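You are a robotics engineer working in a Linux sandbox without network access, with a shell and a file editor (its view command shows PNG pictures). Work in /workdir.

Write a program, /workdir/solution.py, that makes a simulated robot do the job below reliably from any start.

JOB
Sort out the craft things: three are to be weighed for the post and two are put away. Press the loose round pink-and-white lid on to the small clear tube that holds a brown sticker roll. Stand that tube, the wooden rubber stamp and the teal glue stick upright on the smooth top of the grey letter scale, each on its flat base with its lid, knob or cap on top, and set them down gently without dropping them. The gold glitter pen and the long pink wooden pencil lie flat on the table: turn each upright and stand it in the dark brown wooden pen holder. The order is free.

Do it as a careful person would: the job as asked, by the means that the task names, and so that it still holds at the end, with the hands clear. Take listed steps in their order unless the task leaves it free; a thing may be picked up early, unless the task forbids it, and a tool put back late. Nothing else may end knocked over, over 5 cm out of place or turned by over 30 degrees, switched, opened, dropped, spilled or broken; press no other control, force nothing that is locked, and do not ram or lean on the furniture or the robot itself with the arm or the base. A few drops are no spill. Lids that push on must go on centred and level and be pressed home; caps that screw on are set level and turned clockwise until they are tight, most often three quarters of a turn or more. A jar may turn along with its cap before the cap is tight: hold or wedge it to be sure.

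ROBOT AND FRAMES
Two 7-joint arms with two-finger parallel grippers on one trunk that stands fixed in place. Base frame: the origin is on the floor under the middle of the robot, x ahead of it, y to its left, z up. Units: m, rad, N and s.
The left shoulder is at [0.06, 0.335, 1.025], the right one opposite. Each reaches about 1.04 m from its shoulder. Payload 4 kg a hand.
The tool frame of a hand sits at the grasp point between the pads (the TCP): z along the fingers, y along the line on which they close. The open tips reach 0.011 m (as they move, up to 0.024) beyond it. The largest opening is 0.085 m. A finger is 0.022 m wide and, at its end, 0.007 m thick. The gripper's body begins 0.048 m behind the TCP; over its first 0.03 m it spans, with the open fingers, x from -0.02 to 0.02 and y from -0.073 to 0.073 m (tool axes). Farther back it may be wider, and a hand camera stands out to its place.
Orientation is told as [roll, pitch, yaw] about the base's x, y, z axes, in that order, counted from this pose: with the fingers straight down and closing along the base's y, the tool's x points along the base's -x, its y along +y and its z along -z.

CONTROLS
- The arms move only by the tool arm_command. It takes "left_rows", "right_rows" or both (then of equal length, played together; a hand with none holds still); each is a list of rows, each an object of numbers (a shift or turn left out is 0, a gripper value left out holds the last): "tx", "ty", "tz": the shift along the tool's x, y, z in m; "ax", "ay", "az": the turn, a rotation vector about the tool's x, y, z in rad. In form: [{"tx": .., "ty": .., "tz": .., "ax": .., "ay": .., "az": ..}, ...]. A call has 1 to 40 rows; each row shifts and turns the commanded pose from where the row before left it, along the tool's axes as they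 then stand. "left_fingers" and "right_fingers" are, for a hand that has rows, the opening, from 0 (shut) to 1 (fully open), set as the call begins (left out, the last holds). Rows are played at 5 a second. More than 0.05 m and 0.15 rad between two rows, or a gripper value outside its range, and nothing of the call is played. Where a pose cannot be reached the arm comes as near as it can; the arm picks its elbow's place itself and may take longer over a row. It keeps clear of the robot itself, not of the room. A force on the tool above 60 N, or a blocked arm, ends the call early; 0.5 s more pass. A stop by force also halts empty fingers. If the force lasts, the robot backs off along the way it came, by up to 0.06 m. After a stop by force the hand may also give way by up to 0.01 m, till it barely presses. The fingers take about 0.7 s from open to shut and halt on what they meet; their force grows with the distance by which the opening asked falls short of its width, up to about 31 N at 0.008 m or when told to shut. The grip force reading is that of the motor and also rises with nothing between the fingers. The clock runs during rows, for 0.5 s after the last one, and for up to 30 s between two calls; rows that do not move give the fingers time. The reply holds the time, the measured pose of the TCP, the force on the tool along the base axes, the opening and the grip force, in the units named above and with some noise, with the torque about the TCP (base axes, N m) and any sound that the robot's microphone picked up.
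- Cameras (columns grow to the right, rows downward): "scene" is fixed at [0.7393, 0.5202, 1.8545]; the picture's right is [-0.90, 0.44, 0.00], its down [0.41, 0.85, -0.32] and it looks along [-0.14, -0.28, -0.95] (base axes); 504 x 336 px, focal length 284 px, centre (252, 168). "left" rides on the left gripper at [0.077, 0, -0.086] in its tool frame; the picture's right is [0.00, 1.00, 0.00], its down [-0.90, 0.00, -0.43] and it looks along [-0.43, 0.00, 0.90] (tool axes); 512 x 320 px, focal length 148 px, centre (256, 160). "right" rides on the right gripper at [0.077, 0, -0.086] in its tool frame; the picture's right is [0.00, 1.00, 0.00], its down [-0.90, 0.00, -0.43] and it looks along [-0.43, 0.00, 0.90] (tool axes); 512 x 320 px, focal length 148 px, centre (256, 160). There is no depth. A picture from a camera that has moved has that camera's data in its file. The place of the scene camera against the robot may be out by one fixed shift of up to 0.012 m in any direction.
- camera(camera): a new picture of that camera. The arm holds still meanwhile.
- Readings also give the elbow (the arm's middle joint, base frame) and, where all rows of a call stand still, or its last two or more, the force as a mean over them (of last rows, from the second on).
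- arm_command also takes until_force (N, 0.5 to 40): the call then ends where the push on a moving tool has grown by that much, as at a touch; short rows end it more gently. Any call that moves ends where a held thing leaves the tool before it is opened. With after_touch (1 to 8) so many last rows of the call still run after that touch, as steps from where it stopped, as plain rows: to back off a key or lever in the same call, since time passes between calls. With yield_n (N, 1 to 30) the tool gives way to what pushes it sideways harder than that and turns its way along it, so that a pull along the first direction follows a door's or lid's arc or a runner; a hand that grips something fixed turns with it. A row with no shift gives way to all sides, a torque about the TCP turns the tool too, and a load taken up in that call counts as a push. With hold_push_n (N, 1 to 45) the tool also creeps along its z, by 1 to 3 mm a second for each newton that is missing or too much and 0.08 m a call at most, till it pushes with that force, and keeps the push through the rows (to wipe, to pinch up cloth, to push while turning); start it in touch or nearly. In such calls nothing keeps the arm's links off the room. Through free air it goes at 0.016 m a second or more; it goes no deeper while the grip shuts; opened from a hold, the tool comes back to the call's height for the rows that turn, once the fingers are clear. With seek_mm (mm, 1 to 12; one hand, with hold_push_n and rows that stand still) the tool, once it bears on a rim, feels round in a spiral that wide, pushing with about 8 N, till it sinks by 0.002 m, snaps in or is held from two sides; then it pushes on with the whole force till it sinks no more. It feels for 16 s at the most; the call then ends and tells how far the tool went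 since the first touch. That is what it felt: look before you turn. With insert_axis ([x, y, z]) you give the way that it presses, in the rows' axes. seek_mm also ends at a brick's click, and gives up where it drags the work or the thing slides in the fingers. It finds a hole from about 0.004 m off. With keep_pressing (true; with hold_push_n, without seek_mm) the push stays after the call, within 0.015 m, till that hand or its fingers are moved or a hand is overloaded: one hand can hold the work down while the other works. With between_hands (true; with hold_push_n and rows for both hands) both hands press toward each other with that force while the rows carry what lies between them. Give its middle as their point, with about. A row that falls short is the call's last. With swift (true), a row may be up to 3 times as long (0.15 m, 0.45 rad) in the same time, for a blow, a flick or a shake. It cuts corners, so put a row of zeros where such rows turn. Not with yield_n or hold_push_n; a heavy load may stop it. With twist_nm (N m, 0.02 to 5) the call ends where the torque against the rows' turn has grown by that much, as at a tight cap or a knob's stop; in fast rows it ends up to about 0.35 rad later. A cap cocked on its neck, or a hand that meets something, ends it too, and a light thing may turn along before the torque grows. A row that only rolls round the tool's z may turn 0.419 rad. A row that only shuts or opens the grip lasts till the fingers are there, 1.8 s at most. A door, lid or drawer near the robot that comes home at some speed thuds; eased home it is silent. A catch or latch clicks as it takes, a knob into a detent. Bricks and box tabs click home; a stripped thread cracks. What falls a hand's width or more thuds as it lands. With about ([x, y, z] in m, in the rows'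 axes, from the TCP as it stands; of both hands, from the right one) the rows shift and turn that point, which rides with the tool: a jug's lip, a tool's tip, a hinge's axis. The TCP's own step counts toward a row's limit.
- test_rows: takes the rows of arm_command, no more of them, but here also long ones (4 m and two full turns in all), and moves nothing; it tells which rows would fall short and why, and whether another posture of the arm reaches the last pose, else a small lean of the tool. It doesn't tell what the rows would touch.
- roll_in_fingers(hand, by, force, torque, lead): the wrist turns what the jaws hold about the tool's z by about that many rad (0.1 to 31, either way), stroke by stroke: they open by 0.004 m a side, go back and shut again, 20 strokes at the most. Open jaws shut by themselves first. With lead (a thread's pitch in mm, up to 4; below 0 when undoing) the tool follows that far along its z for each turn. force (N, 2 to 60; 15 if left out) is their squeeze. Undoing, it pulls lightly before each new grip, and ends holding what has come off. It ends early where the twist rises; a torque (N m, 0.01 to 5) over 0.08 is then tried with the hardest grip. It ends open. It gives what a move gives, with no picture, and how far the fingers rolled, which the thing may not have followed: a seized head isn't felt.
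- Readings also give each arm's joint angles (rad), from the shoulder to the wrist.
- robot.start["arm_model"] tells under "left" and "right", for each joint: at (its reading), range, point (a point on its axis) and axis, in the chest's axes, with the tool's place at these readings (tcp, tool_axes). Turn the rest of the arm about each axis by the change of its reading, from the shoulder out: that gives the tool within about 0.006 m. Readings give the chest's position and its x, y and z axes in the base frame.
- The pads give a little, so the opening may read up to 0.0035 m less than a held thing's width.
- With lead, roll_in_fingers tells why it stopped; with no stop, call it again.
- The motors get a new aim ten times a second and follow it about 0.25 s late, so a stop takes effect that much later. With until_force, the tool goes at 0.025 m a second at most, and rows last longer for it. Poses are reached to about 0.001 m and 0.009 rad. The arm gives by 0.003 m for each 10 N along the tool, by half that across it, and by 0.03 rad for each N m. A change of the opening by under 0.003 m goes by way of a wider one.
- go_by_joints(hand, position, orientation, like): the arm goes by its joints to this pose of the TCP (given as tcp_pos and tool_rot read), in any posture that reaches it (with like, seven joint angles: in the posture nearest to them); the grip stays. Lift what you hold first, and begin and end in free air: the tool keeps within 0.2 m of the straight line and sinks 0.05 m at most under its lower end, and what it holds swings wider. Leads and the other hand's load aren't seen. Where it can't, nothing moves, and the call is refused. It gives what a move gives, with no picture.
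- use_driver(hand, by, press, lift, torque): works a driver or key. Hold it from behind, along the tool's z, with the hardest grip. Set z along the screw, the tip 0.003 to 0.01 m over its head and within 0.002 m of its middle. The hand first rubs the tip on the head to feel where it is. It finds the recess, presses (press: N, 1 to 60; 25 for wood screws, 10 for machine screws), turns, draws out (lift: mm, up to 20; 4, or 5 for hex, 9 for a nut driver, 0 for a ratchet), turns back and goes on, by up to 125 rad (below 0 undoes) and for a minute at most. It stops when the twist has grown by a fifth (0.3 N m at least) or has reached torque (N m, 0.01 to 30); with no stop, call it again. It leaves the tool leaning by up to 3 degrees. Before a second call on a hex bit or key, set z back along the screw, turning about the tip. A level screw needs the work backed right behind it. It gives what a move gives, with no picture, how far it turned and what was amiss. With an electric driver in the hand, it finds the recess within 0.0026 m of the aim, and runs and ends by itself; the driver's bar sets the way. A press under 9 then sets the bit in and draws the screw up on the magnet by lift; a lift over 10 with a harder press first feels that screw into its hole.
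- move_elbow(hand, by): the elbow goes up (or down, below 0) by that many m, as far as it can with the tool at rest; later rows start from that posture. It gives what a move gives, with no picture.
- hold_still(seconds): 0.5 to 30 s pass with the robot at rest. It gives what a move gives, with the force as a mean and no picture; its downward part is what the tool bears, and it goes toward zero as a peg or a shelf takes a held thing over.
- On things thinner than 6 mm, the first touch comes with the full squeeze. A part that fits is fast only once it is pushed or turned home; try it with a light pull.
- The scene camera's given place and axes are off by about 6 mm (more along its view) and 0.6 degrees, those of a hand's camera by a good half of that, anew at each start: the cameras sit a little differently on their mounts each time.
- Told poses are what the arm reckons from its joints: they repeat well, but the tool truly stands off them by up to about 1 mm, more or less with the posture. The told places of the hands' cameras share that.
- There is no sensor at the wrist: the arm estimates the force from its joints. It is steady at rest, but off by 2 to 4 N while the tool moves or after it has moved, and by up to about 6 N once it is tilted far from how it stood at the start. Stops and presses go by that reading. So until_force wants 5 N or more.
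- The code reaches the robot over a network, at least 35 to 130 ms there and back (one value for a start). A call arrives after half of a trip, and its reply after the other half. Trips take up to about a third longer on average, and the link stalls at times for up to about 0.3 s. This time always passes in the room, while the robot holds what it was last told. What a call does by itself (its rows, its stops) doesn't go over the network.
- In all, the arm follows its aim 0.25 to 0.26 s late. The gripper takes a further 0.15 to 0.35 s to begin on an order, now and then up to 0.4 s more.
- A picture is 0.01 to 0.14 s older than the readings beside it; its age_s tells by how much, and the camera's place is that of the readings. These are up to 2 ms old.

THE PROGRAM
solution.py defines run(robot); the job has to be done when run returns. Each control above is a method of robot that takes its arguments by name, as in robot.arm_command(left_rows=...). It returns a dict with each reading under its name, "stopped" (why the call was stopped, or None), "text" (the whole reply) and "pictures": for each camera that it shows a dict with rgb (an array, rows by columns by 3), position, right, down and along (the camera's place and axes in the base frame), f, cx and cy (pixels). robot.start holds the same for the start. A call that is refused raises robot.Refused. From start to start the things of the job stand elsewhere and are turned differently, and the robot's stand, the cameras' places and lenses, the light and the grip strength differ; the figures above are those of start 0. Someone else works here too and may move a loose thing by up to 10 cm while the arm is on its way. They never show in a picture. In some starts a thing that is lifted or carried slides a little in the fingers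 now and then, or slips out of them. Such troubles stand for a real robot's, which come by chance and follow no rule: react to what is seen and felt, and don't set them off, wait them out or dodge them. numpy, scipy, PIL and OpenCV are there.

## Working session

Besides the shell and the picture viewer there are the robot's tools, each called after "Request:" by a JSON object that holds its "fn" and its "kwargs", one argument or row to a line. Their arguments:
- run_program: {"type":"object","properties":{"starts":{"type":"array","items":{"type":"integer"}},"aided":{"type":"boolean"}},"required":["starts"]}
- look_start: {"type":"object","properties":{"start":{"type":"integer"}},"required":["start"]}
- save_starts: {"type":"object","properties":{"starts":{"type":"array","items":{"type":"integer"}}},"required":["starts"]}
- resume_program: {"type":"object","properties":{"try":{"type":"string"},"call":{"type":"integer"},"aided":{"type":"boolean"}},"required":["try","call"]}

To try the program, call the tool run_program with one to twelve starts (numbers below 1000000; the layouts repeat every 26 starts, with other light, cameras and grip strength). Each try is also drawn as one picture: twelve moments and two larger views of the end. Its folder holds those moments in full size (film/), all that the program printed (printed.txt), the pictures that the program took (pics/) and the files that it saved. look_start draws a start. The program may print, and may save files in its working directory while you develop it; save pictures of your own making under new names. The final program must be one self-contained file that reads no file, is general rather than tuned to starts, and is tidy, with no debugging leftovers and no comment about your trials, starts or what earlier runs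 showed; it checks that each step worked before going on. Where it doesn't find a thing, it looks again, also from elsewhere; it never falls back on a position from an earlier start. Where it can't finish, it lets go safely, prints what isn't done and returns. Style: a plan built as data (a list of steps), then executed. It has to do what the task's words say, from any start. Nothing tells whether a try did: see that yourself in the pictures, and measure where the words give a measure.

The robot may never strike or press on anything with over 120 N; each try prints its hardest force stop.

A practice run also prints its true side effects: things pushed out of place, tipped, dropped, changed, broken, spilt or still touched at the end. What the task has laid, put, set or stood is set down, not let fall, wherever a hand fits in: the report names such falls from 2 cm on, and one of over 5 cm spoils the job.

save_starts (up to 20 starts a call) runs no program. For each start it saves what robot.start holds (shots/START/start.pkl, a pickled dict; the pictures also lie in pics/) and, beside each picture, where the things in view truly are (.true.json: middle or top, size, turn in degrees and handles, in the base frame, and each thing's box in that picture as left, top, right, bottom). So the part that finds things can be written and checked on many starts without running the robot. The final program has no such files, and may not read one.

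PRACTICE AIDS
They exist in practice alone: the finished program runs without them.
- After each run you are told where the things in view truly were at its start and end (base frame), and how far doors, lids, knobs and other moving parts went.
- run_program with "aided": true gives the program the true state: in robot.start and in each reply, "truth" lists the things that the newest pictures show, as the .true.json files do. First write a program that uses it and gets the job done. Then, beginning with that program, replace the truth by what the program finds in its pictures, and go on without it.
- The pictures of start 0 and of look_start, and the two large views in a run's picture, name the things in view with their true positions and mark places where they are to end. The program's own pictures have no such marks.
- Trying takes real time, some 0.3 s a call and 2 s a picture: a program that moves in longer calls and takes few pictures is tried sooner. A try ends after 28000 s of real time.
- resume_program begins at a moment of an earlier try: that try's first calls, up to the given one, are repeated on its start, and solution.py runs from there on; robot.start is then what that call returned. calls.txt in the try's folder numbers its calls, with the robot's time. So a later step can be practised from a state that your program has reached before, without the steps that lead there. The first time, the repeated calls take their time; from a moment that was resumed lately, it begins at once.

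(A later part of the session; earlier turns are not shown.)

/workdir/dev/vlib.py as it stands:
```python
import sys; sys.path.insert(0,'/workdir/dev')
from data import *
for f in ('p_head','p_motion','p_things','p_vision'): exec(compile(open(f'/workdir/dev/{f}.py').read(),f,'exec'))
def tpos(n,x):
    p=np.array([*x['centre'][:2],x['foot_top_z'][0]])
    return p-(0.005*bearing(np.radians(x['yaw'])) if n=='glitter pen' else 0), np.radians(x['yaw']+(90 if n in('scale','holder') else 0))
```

```bash
cd /workdir; ls; ls dev | head -100; diff dev/p_vision.v7 dev/p_vision.py; diff dev/p_job.v7 dev/p_job.py; cmp solution.py dev/solution_v044.py && echo same
```

```text
dev
pics
runs
shots
solution.py
start0
big_left.png
big_right.png
big_scene.png
build.sh
close.pkl
data.py
ed.py
ends.py
mock.py
old_job.py
p_drop.py
p_exp.py
p_eyes_truth.py
p_head.py
p_job.py
p_job.v1
p_job.v2
p_job.v3
p_job.v4
p_job.v5
p_job.v6
p_job.v7
p_log.py
p_motion.py
p_things.py
p_things.v5
p_things.v6
p_vision.py
p_vision.v1
p_vision.v2
p_vision.v3
p_vision.v7
pens.pkl
pics.py
prof.pkl
rep.sh
rods.pkl
rows.pkl
scenes0.png
scenes1.png
scenes2.png
sheet.py
sketches.pkl
solution_v036.py
solution_v039.py
solution_v043.py
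solution_v044.py
t1.py
t10.py
t11.py
t12.py
t13.py
t14.py
t15.py
t16.py
t17.py
t18.py
t19.py
t2.py
t20.py
t21.py
t22.py
t23.py
t24.py
t25.py
t26.py
t27.py
t28.py
t29.py
t3.py
t30.py
t31.py
t32.py
t33.py
t34.py
t35.py
t36.py
t37.py
t38.py
t39.py
t4.py
t40.py
t41.py
t42.py
t42c.py
t43.py
t44.py
t45.py
t46.py
t47.py
t48.py
t5.py
t6.py
t7.py
t8.py
t9.py
tab.py
v.png
v2.png
vlib.py
185c185
< def rough_matches(view, look, places, yaws, count=4):
---
> def rough_matches(view, look, places, count=4):
188c188
<     for yaw in yaws:
---
>     for yaw in look.yaws:
256c256
< def matches(view, name, near, radius, yaws=None):
---
> def matches(view, name, near, radius, look=None):
258c258
<     look = LOOKS[name]
---
>     look = look or LOOKS[name]
268c268
<     for place, yaw in rough_matches(view, look, places, yaws or look.yaws) if len(places) else ():
---
>     for place, yaw in rough_matches(view, look, places) if len(places) else ():
283c283
< def best_match(view, name, near, radius, least, yaws=None, others=()):
---
> def best_match(view, name, near, radius, least, look=None, others=()):
285c285
<     for score, thing in matches(view, name, near, radius, yaws):
---
>     for score, thing in matches(view, name, near, radius, look):
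297a298,303
> 
> 
> def close_match(view, thing):
>     """The thing, if it still shows at its place from close by, where its tint may be lost in the hand's shadow."""
>     look = replace(LOOKS[thing.name], tint=((-np.inf, np.inf),) * 3, yaws=(thing.yaw,))
>     return best_match(view, thing.name, thing.place, 0.012, 0.3, look)
200c200
<         close = best_match(arm.look(), name, thing.place, 0.012, 0.12, [thing.yaw])
---
>         close = close_match(arm.look(), thing)
same
```

```bash
cd /workdir; cat dev/t48.py; cat dev/build.sh
```

```text
from vlib import *
import pickle,collections
R=pickle.load(open('close.pkl','rb')); S=collections.defaultdict(list); N=collections.defaultdict(list); D=collections.defaultdict(list)
for run,k,n,pl,yaw,p in R:
    w=RODS[n][1] if n in RODS else GRIPS[n][0]
    v=View(p,gap=w+0.022); L=replace(LOOKS[n],tint=((-np.inf,np.inf),)*3,yaws=(yaw,))
    m=matches(v,n,pl,0.012,L); S[n].append((round(m[0][0],2) if m else 0,run))
    old=matches(v,n,pl,0.012,replace(LOOKS[n],yaws=(yaw,)))
    if m and old and old[0][0]>0.12: D[n].append(np.linalg.norm(m[0][1].place-old[0][1].place))
    side=np.array(p['right'])*[1,1,0]; ahead=np.cross(UP,side)
    for off in ((0.03*side,-0.03*side) if n in RODS else (0.05*ahead,0.05*ahead+0.03*side,0.05*ahead-0.03*side)):
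        c=close_match(v,Thing(n,pl+off,yaw))
        N[n].append(c is not None and np.linalg.norm((c.place-pl-off)@np.array([side,0.22*ahead]).T)<0.007)
for n,s in S.items(): print(n,len(s),sorted(s)[:6],'false yes %d/%d'%(sum(N[n]),len(N[n])),'place change max %.1f mm'%(1000*max(D[n])))
#!/bin/bash
# build.sh [dev]
cd /workdir/dev
python - "$@" <<'P'
import sys
parts=['p_head','p_motion','p_things','p_vision','p_job']
s=''
for p in parts:
    t=open(p+'.py').read().strip('\n')
    s+=t+('\n\n' if p=='p_head' else '\n\n\n')
s=s.rstrip('\n')+'\n'
for extra in sys.argv[1:]: s+=open(f'p_{extra}.py').read()
open('/workdir/solution.py','w').write(s)
P
cd /workdir; python -B -c "import solution"; wc -l solution.py
```

```bash
cd /workdir; cat dev/p_head.py dev/p_motion.py dev/p_things.py
```

```text
"""Sorts out the craft things: two go into the pen holder, three on to the letter scale."""

from collections import namedtuple
from contextlib import suppress
from dataclasses import dataclass, replace
from itertools import product

import cv2
import numpy as np
from scipy.spatial.transform import Rotation

# ---------------------------------------------------------------- geometry

UP = np.array([0.0, 0.0, 1.0])
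TOLD_ZERO = np.diag([-1.0, 1.0, -1.0])      # the tool's axes at roll = pitch = yaw = 0
CAMERA_AHEAD = np.diag([1.0, -1.0, -1.0])   # fingers down, camera on the far side
CAMERA_AT = np.array([0.077, 0.0, -0.086])
CAMERA_LEAN = 0.445                         # at this lean a hand camera looks straight down
FULL_GAP = 0.085
PLAIN_JOINTS = [-0.55, 0.15, 0.0, 1.75, 0.0, 1.2, 0.0]      # elbow up, forearm and wrist not rolled


class Setback(Exception):
    """A step did not work out; it may be tried anew."""


class Lost(Setback):
    """A step lacks a thing that it needs."""


def turn(vector):
    return Rotation.from_rotvec(vector).as_matrix()


def bearing(angle):
    return np.array([np.cos(angle), np.sin(angle), 0.0])


def heading_of(vector):
    return float(np.arctan2(vector[1], vector[0]))


def wrap(angle):
    return (angle + np.pi) % (2 * np.pi) - np.pi


def square_to(yaw, heading):
    """The heading nearest to the given one that is along or across the yaw."""
    return heading + wrap(4 * (yaw - heading)) / 4


def at_height(point, z):
    return np.array([point[0], point[1], z])


def attitude(heading, lean=0.0, roll=0.0):
    """Tool axes: camera toward the heading, fingers leaning that way, then rolled about it."""
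    return turn(heading * UP) @ turn([roll, 0, 0]) @ turn([0, -lean, 0]) @ CAMERA_AHEAD


def swing_and_yaw(axes):
    """Splits tool axes into a swing away from straight down and a yaw about the vertical."""
    normal = np.cross(-UP, axes[:, 2])
    size = np.linalg.norm(normal)
    swing = normal / max(size, 1e-9) * np.arctan2(size, -axes[2, 2])
    return swing, heading_of(turn(-swing) @ axes[:, 0])


def tip_reach(gap):
    """How far the finger tips stand beyond the TCP at this opening."""
    return 0.011 + 0.93 * (np.sqrt(0.0572 ** 2 - (gap / 2 - 0.0049) ** 2) - 0.0431)


def tip_depth(axes, gap):
    """How far the lowest corner of the finger tips lies under the TCP."""
    return -axes[2, 2] * tip_reach(gap) + 0.011 * abs(axes[2, 0]) + (gap / 2 + 0.007) * abs(axes[2, 1])


def hand_balls(gap):
    """The hand and wrist as balls (x, y, z, radius) in the tool frame."""
    tip, half = tip_reach(gap), gap / 2
    balls = []
    for side in (-1, 1):
        for x in (-0.007, 0.007):
            balls += [(x, side * (half + 0.004), tip - back, 0.004) for back in (0.004, 0.012, 0.02)]
        balls += [(0, side * (half + 0.006), tip - 0.034, 0.012),
                  (0, side * (half + 0.014), tip - 0.052, 0.016),
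                  (0, side * (half / 2 + 0.032), -0.058, 0.02),
                  (0, side * 0.046, -0.08, 0.021),
                  (0.08, side * 0.012, -0.098, 0.027)]
    balls += [(0, 0, -0.068, 0.02)]
    balls += [(0, 0, z, 0.047) for z in (-0.11, -0.15, -0.19, -0.23, -0.27, -0.31)]
    return np.array(balls)


def clearance(poses, balls, things):
    """The least distance between balls that ride on the tool and the given things."""
    points = np.concatenate([place + balls[:, :3] @ axes.T for place, axes in poses])
    radii = np.tile(balls[:, 3], len(poses))
    return min([1.0] + [float(np.min(thing.distance(points) - radii)) for thing in things])


# ---------------------------------------------------------------- arms

class Arm:
    """One arm: its readings, its reach and its moves in the base frame."""

    def __init__(self, robot, side):
        self.robot, self.side, self.reading = robot, side, robot.start
        self.camera_shift = np.zeros(3)         # how far its camera sits off the told place, in its own axes
        self.heard = ""
        model = robot.start["arm_model"][side]
        points = np.array(model["point"]) + robot.start["chest position"]
        self.shoulder = points[1]
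        self.stretch = np.linalg.norm(points[3] - points[1]) + np.linalg.norm(points[5] - points[3])
        self.hand_length = np.linalg.norm(np.subtract(model["tcp"], model["point"][5]))
        self.parking = np.array([0.36, np.copysign(0.52, self.shoulder[1]), 1.02])
        self.sense = np.dot(model["axis"][6], model["tool_axes"][2])     # of the last joint about the tool's z
        self.yaw = self.outward(self.place) - self.sense * self.joints[6]
        self.yaw += wrap(swing_and_yaw(self.axes)[1] - self.yaw)

    @property
    def place(self):
        return np.array(self.reading[self.side + "_tcp_pos"])

    @property
    def axes(self):
        return Rotation.from_euler("xyz", self.reading[self.side + "_tool_rot"]).as_matrix() @ TOLD_ZERO

    @property
    def pose(self):
        return self.place, self.axes

    @property
    def gap(self):
        return self.reading[self.side + "_finger_gap"]

    @property
    def joints(self):
        return self.reading[self.side + "_joint angles"]

    @property
    def contorted(self):
        """Whether the wrist has flipped or rolled so far that it may run into the ends of its joints."""
        return abs(self.joints[4]) > 1.4 or self.joints[5] < -0.4 or abs(self.joints[6]) > 3.03

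    def look(self):
        return View(self.robot.camera(camera=self.side)["pictures"][self.side], self.camera_shift, self.gap)

    def outward(self, point):
        return heading_of(np.asarray(point)[:2] - self.shoulder[:2])

    def spare_reach(self, place, axes):
        """How far the wrist is from the ends of its range, in m."""
        span = np.linalg.norm(place - self.hand_length * axes[:, 2] - self.shoulder)
        return min(self.stretch - 0.015 - span, span - 0.27)

    def within_reach(self, place, axes):
        """The place, shifted toward or away from the shoulder if the arm needs that."""
        arm = place - self.hand_length * axes[:, 2] - self.shoulder
        span = np.clip(np.linalg.norm(arm), 0.26, self.stretch - 0.01)
        level = np.sqrt(max(span ** 2 - arm[2] ** 2, 0.01))
        return place + (level - np.linalg.norm(arm[:2])) * bearing(heading_of(arm))

    def twist(self, place, axes):
        """How far the hand is turned from the middle of the wrist's range."""
        return wrap(swing_and_yaw(axes)[1] - self.outward(place))

    def path(self, goals, step=0.04, swivel=0.14):
        """Poses in short steps through the goals, turning the way that the wrist allows."""
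        place, axes = self.pose
        swing, yaw = swing_and_yaw(axes)
        yaw = self.yaw + wrap(yaw - self.yaw)
        poses = []
        for to_place, to_axes in goals:
            to_swing, to_yaw = swing_and_yaw(to_axes)
            to_yaw = yaw + wrap(to_yaw - yaw)
            if abs(to_yaw - self.outward(to_place)) > np.pi + 0.25:
                to_yaw = self.outward(to_place) + self.twist(to_place, to_axes)
            angle = np.linalg.norm(to_swing - swing) + abs(to_yaw - yaw)
            count = int(max(np.linalg.norm(to_place - place) / step, angle / swivel)) + 1
            for share in np.arange(1, count + 1) / count:
                axes = turn(swing + share * (to_swing - swing)) @ attitude(yaw + share * (to_yaw - yaw))
                poses.append((self.within_reach(place + share * (to_place - place), axes), axes))
            place, swing, yaw = to_place, to_swing, to_yaw
        return poses

    def play(self, rows, gap=None, **options):
        if gap is not None:
            options[self.side + "_fingers"] = float(np.clip(gap / FULL_GAP, 0, 1))
        self.reading = self.robot.arm_command(**{self.side + "_rows": rows}, **options)
        self.heard += " ".join(line for line in self.reading["text"].splitlines() if line.startswith("heard"))
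        return self.reading["stopped"]

    def follow(self, poses, gap=None, **options):
        """Plays the poses as rows; tells why the arm stopped early, if it did."""
        for first in range(0, len(poses), 40):
            place, axes = self.pose
            rows, yaw = [], self.yaw
            for to_place, to_axes in poses[first:first + 40]:
                step = np.r_[axes.T @ (to_place - place), Rotation.from_matrix(axes.T @ to_axes).as_rotvec()]
                step[:3] *= min(1, 0.049 / max(np.linalg.norm(step[:3]), 1e-9))
                step[3:] *= min(1, 0.149 / max(np.linalg.norm(step[3:]), 1e-9))
                rows.append(dict(zip(("tx", "ty", "tz", "ax", "ay", "az"), map(float, step))))
                place, axes = place + axes @ step[:3], axes @ turn(step[3:])
                yaw += wrap(swing_and_yaw(axes)[1] - yaw)
            stopped = self.play(rows, gap, **options)
            middle = (self.yaw + yaw) / 2 if stopped else yaw
            self.yaw = middle + wrap(swing_and_yaw(self.axes)[1] - middle)
            if stopped:
                return stopped
        return None

    def move(self, *goals, step=0.04, gap=None, within=0.003):
        """Goes through the goals, and takes out what error is left at the last."""
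        stopped = self.follow(self.path(goals, step), gap)
        for _ in range(2):
            if not stopped and np.linalg.norm(self.place - goals[-1][0]) > within:
                stopped = self.follow(self.path(goals[-1:], step))
        off = Rotation.from_matrix(self.axes.T @ goals[-1][1]).magnitude()
        if stopped or np.linalg.norm(self.place - goals[-1][0]) > 0.006 or off > 0.04:
            raise Setback(f"the {self.side} arm fell short ({stopped})")

    def touch(self, place, axes, force=6.0, step=0.003):
        """Creeps toward the place; tells whether something was met on the way."""
        return bool(self.follow(self.path([(place, axes)], step), until_force=force))

    def rise(self, height):
        """Goes straight up as far as it can, to this height at most."""
        self.follow(self.path([(at_height(self.place, height), self.axes)], 0.025))

    def straighten(self):
        """Takes the plain posture: levels the hand high up, lifts the elbow and goes by the joints to park."""
        if abs(self.joints[6]) > 2.9:
            self.play([{"az": float(-0.1 * np.sign(self.sense * self.joints[6]))}] * 2)
        self.rise(1.0)
        self.follow(self.path([(at_height(self.place, 1.14), attitude(self.outward(self.place), 1.3))]))
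        heading = self.outward(self.parking)
        angles = Rotation.from_matrix(attitude(heading) @ TOLD_ZERO).as_euler("xyz")
        with suppress(self.robot.Refused):
            self.reading = self.robot.move_elbow(hand=self.side, by=0.3)
        with suppress(self.robot.Refused):
            self.reading = self.robot.go_by_joints(hand=self.side, position=self.parking.tolist(),
                                                   orientation=angles.tolist(), like=PLAIN_JOINTS)
            self.yaw = heading

    def grip(self, gap):
        self.play([{}] * 5, gap)
        return self.gap
# ---------------------------------------------------------------- things

TABLE = 0.75
SCALE_TOP = TABLE + 0.018
HOLDER_RIM, HOLDER_FLOOR = TABLE + 0.079, TABLE + 0.003
HOLDER_ROOM = 0.0125                        # from its middle to the far wall, less some play
FOOT_BACK = 0.01                            # a rod's foot goes this far toward the near wall, so as not to slide
TUBE_HEIGHT = 0.052
PAN_AHEAD = 0.018                           # of the scale's middle, away from the display
PAN_RADIUS = 0.055                          # within this a thing stands wholly on the smooth top
RODS = {"glitter pen": (0.147, 0.0107), "pencil": (0.194, 0.007)}      # length, thickness

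LOOSE = ("pencil", "glitter pen", "stamp", "lid", "tube", "glue stick")     # the least mistakable first

# How upright things are gripped: their width, the height of the grip over their foot,
# how far ahead of the TCP they are held, and leans of the hand, the best first.
GRIPS = {
    "lid": (0.034, 0.0035, 0.016, (0.1, 0.2, 0.3, 0.45)),
    "closed tube": (0.033, 0.022, 0.012, (0.62, 0.75, 0.45)),       # aslant, so that the lid is not squeezed
    "stamp": (0.03, 0.06, 0.006, (0.45, 0.3, 0.65)),
    "glue stick": (0.024, 0.066, 0.006, (0.45, 0.3, 0.65)),
}

# Room that a thing takes, as blocks: middle (x, y), half sizes (x, y), rounding, height.
BLOCKS = {
    "table": [(0, 0, 2, 2, 0, 0)],
    "scale": [(0, 0, 0.1, 0.075, 0.01, 0.018)],
    "holder": [(0, 0, 0.019, 0.039, 0, 0.079)],
    "tube": [(0, 0, 0, 0, 0.017, 0.052)],
    "closed tube": [(0, 0, 0, 0, 0.017, 0.059)],
    "lid": [(0, 0, 0, 0, 0.017, 0.007)],
    "stamp": [(0, 0, 0.031, 0.015, 0, 0.022), (0, 0, 0, 0, 0.015, 0.078)],
    "glue stick": [(0, 0, 0, 0, 0.0125, 0.097)],
    "glitter pen": [(0, 0, 0.068, 0, 0.006, 0.012)],
    "pencil": [(0, 0, 0.094, 0, 0.004, 0.008)],
}


@dataclass
class Thing:
    """Where a thing is: the middle of its foot, and the heading of its own x axis."""
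    name: str
    place: np.ndarray
    yaw: float = 0.0
    blocks: list = None
    rough: bool = False     # not yet seen there from close by

    def point(self, x, y, z=0.0):
        return self.place + turn(self.yaw * UP) @ [x, y, z]

    def distance(self, points):
        local = (points - self.place) @ turn(self.yaw * UP)
        least = np.full(len(points), np.inf)
        for x, y, half_x, half_y, rounding, height in self.blocks or BLOCKS[self.name]:
            aside = np.linalg.norm(np.maximum(np.abs(local[:, :2] - [x, y]) - [half_x, half_y], 0), axis=1)
            least = np.minimum(least, np.hypot(np.maximum(aside - rounding, 0), np.maximum(local[:, 2] - height, 0)))
        return least

    def balls(self):
        """Balls (x, y, z, radius) in the base frame that fill the thing."""
        balls = []
        for x, y, half_x, half_y, rounding, height in self.blocks or BLOCKS[self.name]:
            radius = half_y + rounding
            length = max(half_x - half_y, 0)
            for along in np.linspace(-length, length, int(length / 0.008) + 1):
                for z in np.linspace(min(radius, height / 2), max(height - radius, height / 2), int(height / 0.02) + 1):
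                    balls.append([*self.point(x + along, y, z), radius])
        return np.array(balls)
```

```bash
cd /workdir; cat dev/p_vision.py
```

```text
# ---------------------------------------------------------------- pictures

# Mixes of the red, green and blue channels.
BRIGHT, RED, WARM, COPPER = (1 / 3, 1 / 3, 1 / 3), (1.0, 0.0, 0.0), (1.0, 0.0, -1.0), (0.7, -1.0, 0.3)
TEAL, WOOD, BROWN = (-1.0, 0.6, 0.4), (1.4, 0.0, -0.6), (2.0, -0.7, -0.7)
MOUNT = np.array([[0.0, 1.0, 0.0], [-np.cos(CAMERA_LEAN), 0.0, -np.sin(CAMERA_LEAN)],
                  [-np.sin(CAMERA_LEAN), 0.0, np.cos(CAMERA_LEAN)]])    # a hand camera's axes on the tool


def grid(xs, ys, z):
    x, y = np.meshgrid(xs, ys, indexing="ij")
    return np.c_[x.ravel(), y.ravel(), np.full(x.size, z)]


def mean_seen(values, least=0.5):
    """The mean over the last axis of what is in view; zero where too little is."""
    seen = np.isfinite(values)
    return np.where(seen, values, 0).sum(-1) / np.maximum(seen.sum(-1), 1) * (seen.mean(-1) >= least)


def between(value, low, high, soft):
    """One within the bounds, falling to zero at this distance outside them."""
    return np.clip(1 + np.minimum(value - low, high - value) / soft, 0, 1)


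class View:
    """A picture that is read at points of the room. Colours are logarithms, the table's being zero."""

    def __init__(self, picture, shift=(0, 0, 0), gap=None):
        self.axes = np.array([picture[key] for key in ("right", "down", "along")], float)
        self.origin = np.array(picture["position"]) + np.array(shift) @ self.axes
        self.focal, self.centre = picture["f"], np.array([picture["cx"], picture["cy"]]) - 0.5
        lens = np.array([[self.focal, 0, self.centre[0]], [0, self.focal, self.centre[1]], [0, 0, 1]])
        self.projection = lens @ self.axes @ np.c_[np.eye(3), -self.origin]
        self.colour = np.log(np.asarray(picture["rgb"], np.float32) + 10)
        if gap is not None:
            self.hide_hand(gap, np.array(shift))
        spots = self.read(grid(np.arange(0.56, 0.79, 0.008), np.arange(-0.55, 0.7, 0.008), TABLE))
        spots = spots[np.isfinite(spots[:, 0])]
        if len(spots) > 20:
            darker = spots[np.argsort(spots.sum(1))][len(spots) // 6:len(spots) * 3 // 5]
            self.colour -= np.median(darker - darker.mean(1, keepdims=True), axis=0) + darker.mean()

    def hide_hand(self, gap, shift):
        tip, half = tip_reach(gap), gap / 2
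        parts = [[(x, y, z) for x in (-0.03, 0.032) for y in (-0.04, 0.04) for z in (-0.062, -0.08)]]
        for side in (-1, 1):
            parts.append([(x, side * (half + y), tip - back) for x in (-0.012, 0.012)
                          for y, back in ((-0.001, -0.001), (0.009, -0.001), (-0.001, 0.04), (0.018, 0.04))])
            parts.append([(x, side * y, z) for x in (-0.02, 0.02) for y, z in (
                (half + 0.003, tip - 0.036), (half + 0.034, tip - 0.04), (0.066, -0.07), (0.006, -0.076))])
        mask = np.zeros(self.colour.shape[:2], np.uint8)
        for part in parts:
            local = (np.array(part) - CAMERA_AT) @ MOUNT.T - shift
            corners = self.centre + self.focal * local[:, :2] / np.maximum(local[:, 2:], 0.01)
            cv2.fillConvexPoly(mask, cv2.convexHull(np.round(corners).astype(np.int32)), 1)
        self.colour[cv2.dilate(mask, np.ones((3, 3))) > 0] = np.nan

    def pixel_size(self, point):
        return abs((point - self.origin) @ self.axes[2]) / self.focal

    def read(self, points, mix=None):
        """The colour at the points, or a mix of its channels; NaN where they are out of view."""
        count = points.size // 3
        padded = np.zeros((count // 1024 + 1, 1024, 3), np.float32)
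        padded.reshape(-1, 3)[:count] = points.reshape(-1, 3)
        pixels = cv2.perspectiveTransform(padded, self.projection)
        values = cv2.remap(self.colour, pixels, None, cv2.INTER_LINEAR, borderValue=(np.nan,) * 3)
        values = values.reshape(-1, 3)[:count]
        return values.reshape(points.shape) if mix is None else (values @ np.float32(mix)).reshape(points.shape[:-1])

    def edges(self, points, normals, mix, reach):
        """How far along each normal the mix falls most steeply, and how steeply."""
        steps = np.linspace(-reach, reach, 25)
        width = 0.7 * self.pixel_size(points.mean(0))
        line = points[:, None] + steps[:, None] * normals[:, None]
        inner, outer = (np.exp(self.read(line + way * width * normals[:, None], mix)) for way in (-1, 1))
        fall = np.nan_to_num(inner - outer)
        strength = fall.max(1)
        near = np.abs(steps - steps[fall.argmax(1)][:, None]) <= 2 * width
        weight = np.maximum(fall - 0.5 * strength[:, None], 0) * near + 1e-9
        return weight @ steps / weight.sum(1), strength * np.isfinite(inner - outer).all(1)


# ---------------------------------------------------------------- what things look like

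def circle(radius, z, count=16, sign=1):
    """An outline: rows of a point and its outward normal."""
    normals = np.array([bearing(angle) for angle in np.arange(count) * 2 * np.pi / count])
    return np.c_[radius * normals + z * UP, sign * normals]


def disc(radius, z):
    return np.r_[circle(0.4 * radius, z, 4), circle(radius, z, 10)][:, :3]


def sides(half_x, half_y, z, counts, corner=0.0):
    """The outline of a rectangle, with so many points on its sides along x and along y."""
    rows = []
    for way in (-1, 1):
        rows += [(x, way * half_y, z, 0, way, 0) for x in np.linspace(corner - half_x, half_x - corner, counts[0])]
        rows += [(way * half_x, y, z, way, 0, 0) for y in np.linspace(corner - half_y, half_y - corner, counts[1])]
    return np.array(rows)


@dataclass
class Look:
    """A thing as seen from above: an outline within which a mix of colours is higher, and its tint."""
    outline: np.ndarray
    mix: tuple
    contrast: float
    inside: float           # how far within the outline its colour is read
    patch: np.ndarray       # points at which the tint is read
    tint: tuple             # bounds on brightness, red over green, green over blue
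    yaws: tuple = (0.0,)
    room: float = 0.04      # at this distance there is mostly bare table
    outside: float = 0.003  # how far beyond the outline the table's colour is read


def half_turn(count):
    return tuple(np.arange(count) * np.pi / count)


LOOKS = {
    "scale": Look(sides(0.11, 0.085, 0.018, (13, 11), 0.025), BRIGHT, 0.4, 0.008,
                  grid(np.linspace(-0.05, 0.09, 4), np.linspace(-0.06, 0.06, 4), 0.018),
                  ((0.4, 3), (-0.12, 0.08), (-0.1, 0.1)), tuple(np.linspace(-0.8, 0.8, 21)), 0.15, 0.008),
    "holder": Look(sides(0.019, 0.039, 0.079, (6, 12), 0.004), BROWN, 0.2, 0.0015,
                   sides(0.0175, 0.0375, 0.079, (3, 7), 0.004)[:, :3],
                   ((-0.15, 0.5), (0.13, 0.45), (0.06, 0.3)), tuple(np.linspace(-0.8, 0.8, 13)), 0.07),
    "tube": Look(np.r_[circle(0.0138, 0.05, 20), circle(0.0082, 0.05, 8, -1)], BRIGHT, 0.35, 0.0028,
                 disc(0.011, 0.05), ((0.6, 3), (-0.1, 0.06), (-0.1, 0.08))),
    "lid": Look(circle(0.0158, 0.007, 24), RED, 0.6, 0.003,
                disc(0.011, 0.007), ((0.4, 3), (0.12, 0.4), (0.05, 0.26))),
    "closed tube": Look(circle(0.0158, 0.059, 24), RED, 0.4, 0.003,
                        disc(0.011, 0.059), ((0.2, 3), (0.12, 0.4), (0.05, 0.26))),
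    "stamp": Look(sides(0.031, 0.015, 0.02, (8, 4), 0.003), WOOD, 0.5, 0.004,
                  np.r_[disc(0.008, 0.064), grid((-0.025, -0.02, 0.02, 0.025), (-0.008, 0.008), 0.02)],
                  ((0.3, 3), (0.1, 0.4), (0.22, 0.6)), half_turn(18), 0.055),
    "glue stick": Look(circle(0.012, 0.088), TEAL, 0.3, 0.004,
                       disc(0.006, 0.09), ((-0.3, 3), (-1.5, -0.25), (-0.2, 0.2))),
    "glitter pen": Look(sides(0.055, 0.005, 0.006, (14, 0)), RED, 0.4, 0.004,
                        grid(np.linspace(-0.05, 0.05, 14), [0], 0.008),
                        ((0.3, 3), (0.0, 0.33), (0.1, 0.5)), half_turn(60)),
    "pencil": Look(sides(0.088, 0.0036, 0.004, (20, 0)), RED, 0.4, 0.0036,
                   grid(np.linspace(-0.07, 0.07, 14), [0], 0.006),
                   ((0.4, 3), (-0.15, 0.6), (-0.05, 0.3)), half_turn(90)),
}


def placed(places, yaw, points):
    """Points of a thing, for each of several places of it."""
    return places[:, None] + points @ turn(yaw * UP).T


def tint_of(view, look, places, yaw):
    red, green, blue = mean_seen(np.moveaxis(view.read(placed(places, yaw, look.patch)), -1, 0), 0.4)
    return (red + green + blue) / 3, red - green, green - blue


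def tint_match(view, look, places, yaw):
    return np.prod([between(value, *bounds, soft) for value, bounds, soft
                    in zip(tint_of(view, look, places, yaw), look.tint, (0.4, 0.1, 0.12))], axis=0)


def outline_match(view, look, places, yaw):
    """The share of the outline that shows at each of the places."""
    points, normals = look.outline[:, :3], look.outline[:, 3:]
    outside = max(look.outside, 1.5 * view.pixel_size(places.mean(0)))
    step = (view.read(placed(places, yaw, points - look.inside * normals), look.mix)
            - view.read(placed(places, yaw, points + outside * normals), look.mix))
    return mean_seen(np.clip(step / look.contrast, -0.5, 1) + 0.02 * step, 0.4)


def is_table(colours):
    red, green, blue = np.moveaxis(colours, -1, 0)
    return (green < 0.6) & (np.abs(red - green) < 0.12) & (np.abs(green - blue) < 0.12)


def on_bare_table(view, look, places):
    around = view.read(placed(places, 0, circle(look.room, 0, 20)[:, :3]))
    return mean_seen(np.where(np.isfinite(around[..., 0]), is_table(around), np.nan), 0.25) > 0.25


def rough_matches(view, look, places, count=4):
    """The best separate matches among the places, as (place, yaw)."""
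    scores, turned = np.zeros(len(places)), np.zeros(len(places))
    for yaw in look.yaws:
        match = tint_match(view, look, places, yaw)
        rows = np.flatnonzero(match > 0.3)
        if len(rows):
            match = outline_match(view, look, places[rows], yaw) * (0.5 + 0.5 * match[rows])
            better = match > scores[rows]
            scores[rows[better]], turned[rows[better]] = match[better], yaw
    for _ in range(count):
        best = scores.argmax()
        if scores[best] > 0.25:
            yield places[best], turned[best]
        scores = scores * (np.linalg.norm(places - places[best], axis=1) > look.room)


def snap_to_edges(view, look, place, yaw):
    """Shifts and turns an outline till it lies on the edges in the picture."""
    pixel = view.pixel_size(place + look.outline[0, 2] * UP)
    for reach in (max(look.inside, 0.003, 1.5 * pixel), 1.5 * pixel, 1.2 * pixel):
        points, normals = (look.outline[:, k:k + 3] @ turn(yaw * UP).T for k in (0, 3))
        offsets, strength = view.edges(place + points, normals, look.mix, reach + 0.001)
        trust = np.minimum(strength / (np.percentile(strength, 60) + 1e-6), 1).clip(0)
        effect = np.c_[normals[:, :2], np.cross(points, normals)[:, 2] / look.room, np.ones(len(points))]
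        change = np.zeros(4)
        for _ in range(5):
            weight = trust / (1 + ((offsets - effect @ change) / (0.6 * pixel)) ** 2)
            change = np.linalg.solve(effect.T * weight @ effect + 0.02 * np.eye(4), effect.T * weight @ offsets)
        place, yaw = place + [*change[:2], 0], yaw + change[2] / look.room
    return place, yaw


def ridge(view, points, across):
    """How plainly a rod stands out at the points from what lies to both sides: 0 to 1, NaN if unclear."""
    middle = np.mean([view.read(points + share * across) for share in (-0.15, 0, 0.15)], axis=0)
    beside = view.read(np.stack([points - across, points + across]))
    step, bare = middle - beside, is_table(beside)
    shows = np.where(bare, np.maximum(step @ WARM / 0.25, step @ BRIGHT / 0.5), np.linalg.norm(step, axis=-1) / 0.5)
    shows = np.clip(shows.min(0), 0, 1)
    return np.where(bare.all(0) | (shows > 0.6), shows, np.nan)


def fit_rod(view, name, place, yaw):
    """Finds the ends of a rod along its line; gives how well its length fits, its place and yaw."""
    length, width = RODS[name]
    steps = np.arange(-0.2, 0.2, 0.001)
    line, across = place + width / 2 * UP + steps[:, None] * bearing(yaw), bearing(yaw + np.pi / 2)
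    shows = ridge(view, line, (width / 2 + max(0.003, 1.5 * view.pixel_size(place))) * across)
    middles = steps[np.abs(steps) < 0.06]
    spans = {rod: np.abs(steps - middles[:, None]) < RODS[rod][0] / 2 for rod in RODS}
    gain = spans[name] @ np.nan_to_num(shows - 0.35) - np.abs(middles)
    middle = middles[gain > gain.max() - 0.3].mean()
    support = {rod: np.max(spans[rod] @ (np.nan_to_num(shows) - 0.8)) for rod in RODS}

    def stretch(values, start, end):
        return np.array([mean_seen(values[(start < way * (steps - middle)) & (way * (steps - middle) < end)], 0.2)
                         for way in (-1, 1)])

    covered = mean_seen(shows[np.abs(steps - middle) < length / 2], 0.3)
    overrun = stretch(shows, length / 2 + 0.004, length / 2 + 0.02).min()
    place = place + middle * bearing(yaw)
    if name == "glitter pen":       # its x axis points away from the copper clip
        lines = line + 0.002 * UP + np.linspace(-0.004, 0.004, 7)[:, None, None] * across
        copper = view.read(lines, COPPER).mean(0)
        clip = stretch(copper, 0.026, 0.036) - stretch(copper, 0.01, 0.02)
        yaw += np.pi * (clip[1] > clip[0])
    likelier = max(RODS, key=support.get) == name
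    return covered ** 2 * min(1.5 - overrun, 1) * (1 if likelier else 0.55), place, yaw


def matches(view, name, near, radius, look=None):
    """Places of a thing within the radius, on the level of near, as (score, thing), the best first."""
    look = look or LOOKS[name]
    pitch = np.clip(view.pixel_size(near), 0.002, 0.003) * (2 if name == "scale" else 1)
    steps = np.arange(-radius, radius + pitch / 2, pitch)
    places = near + grid(steps, steps, 0)
    places = places[(np.linalg.norm(places - near, axis=1) <= radius) & (0.4 < places[:, 0]) & (places[:, 0] < 0.98)]
    if radius > 0.03 and len(places):
        if name != "holder":
            places = places[view.read(places + look.patch[0, 2] * UP, look.mix) > 0.1]
        places = places[on_bare_table(view, look, places)] if len(places) else places
    found = []
    for place, yaw in rough_matches(view, look, places) if len(places) else ():
        place, yaw = snap_to_edges(view, look, place, yaw)
        fit = 1.0
        if name in RODS:
            fit, place, yaw = fit_rod(view, name, place, yaw)
            place, yaw = snap_to_edges(view, look, place, yaw)
        if name == "holder":        # its mouth is darker than its rim
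            mouth = min(brightness_in(view, Thing(name, place, yaw), half) for half in (1, -1))
            rim = min(tint_of(view, look, place[None], yaw)[0][0], 0.12)
            fit = np.clip(0.25 + 1.3 * (rim - mouth), 0.25, 1)
        score = fit * outline_match(view, look, place[None], yaw) * tint_match(view, look, place[None], yaw)
        found.append((float(score[0]), Thing(name, place, yaw)))
    return sorted(found, key=lambda item: -item[0])


def best_match(view, name, near, radius, least, look=None, others=()):
    """The thing where it matches best, if it matches well enough where no other thing stands."""
    for score, thing in matches(view, name, near, radius, look):
        if score > least and all(other.distance(thing.place[None])[0] > 0.002 for other in others):
            return thing
    return None


def nearer_by(view, thing):
    """How much nearer the camera is than it is told to be, by the size at which a thing under it shows."""
    look = LOOKS[thing.name]
    points, normals = (look.outline[:, k:k + 3] @ turn(thing.yaw * UP).T for k in (0, 3))
    offsets, strength = view.edges(thing.place + points, normals, look.mix, 0.012)
    share = np.median((offsets / (np.sum(points * normals, axis=1) + offsets))[strength >= np.median(strength) / 2])
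    return share * view.focal * view.pixel_size(thing.place + points.mean(0))


def close_match(view, thing):
    """The thing, if it still shows at its place from close by, where its tint may be lost in the hand's shadow."""
    look = replace(LOOKS[thing.name], tint=((-np.inf, np.inf),) * 3, yaws=(thing.yaw,))
    return best_match(view, thing.name, thing.place, 0.012, 0.3, look)


def top_shows(view, thing):
    """Whether the colour of an upright thing's top shows where it should."""
    steps = np.arange(-0.008, 0.009, 0.002)
    return tint_match(view, LOOKS[thing.name], thing.place + grid(steps, steps, 0), thing.yaw).max() > 0.7


def brightness_in(view, holder, half):
    """How bright the mouth of the holder is in the half with this sign of y."""
    points = grid(np.linspace(-0.012, 0.012, 12), half * np.linspace(0.005, 0.032, 14), HOLDER_RIM - TABLE)
    return mean_seen(view.read(placed(holder.place[None], holder.yaw, points)[0], BRIGHT))


def area_over_wall(view, holder, half):
    """How much sticks out of a half of the holder over its far wall, in square metres."""
    points = grid(np.arange(0.023, 0.05, 0.001), half * np.arange(0.012, 0.065, 0.001), HOLDER_RIM - TABLE)
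    colours = view.read(placed(holder.place[None], holder.yaw, points)[0])
    return 1e-6 * np.sum(np.isfinite(colours[:, 0]) & ~is_table(colours))
```

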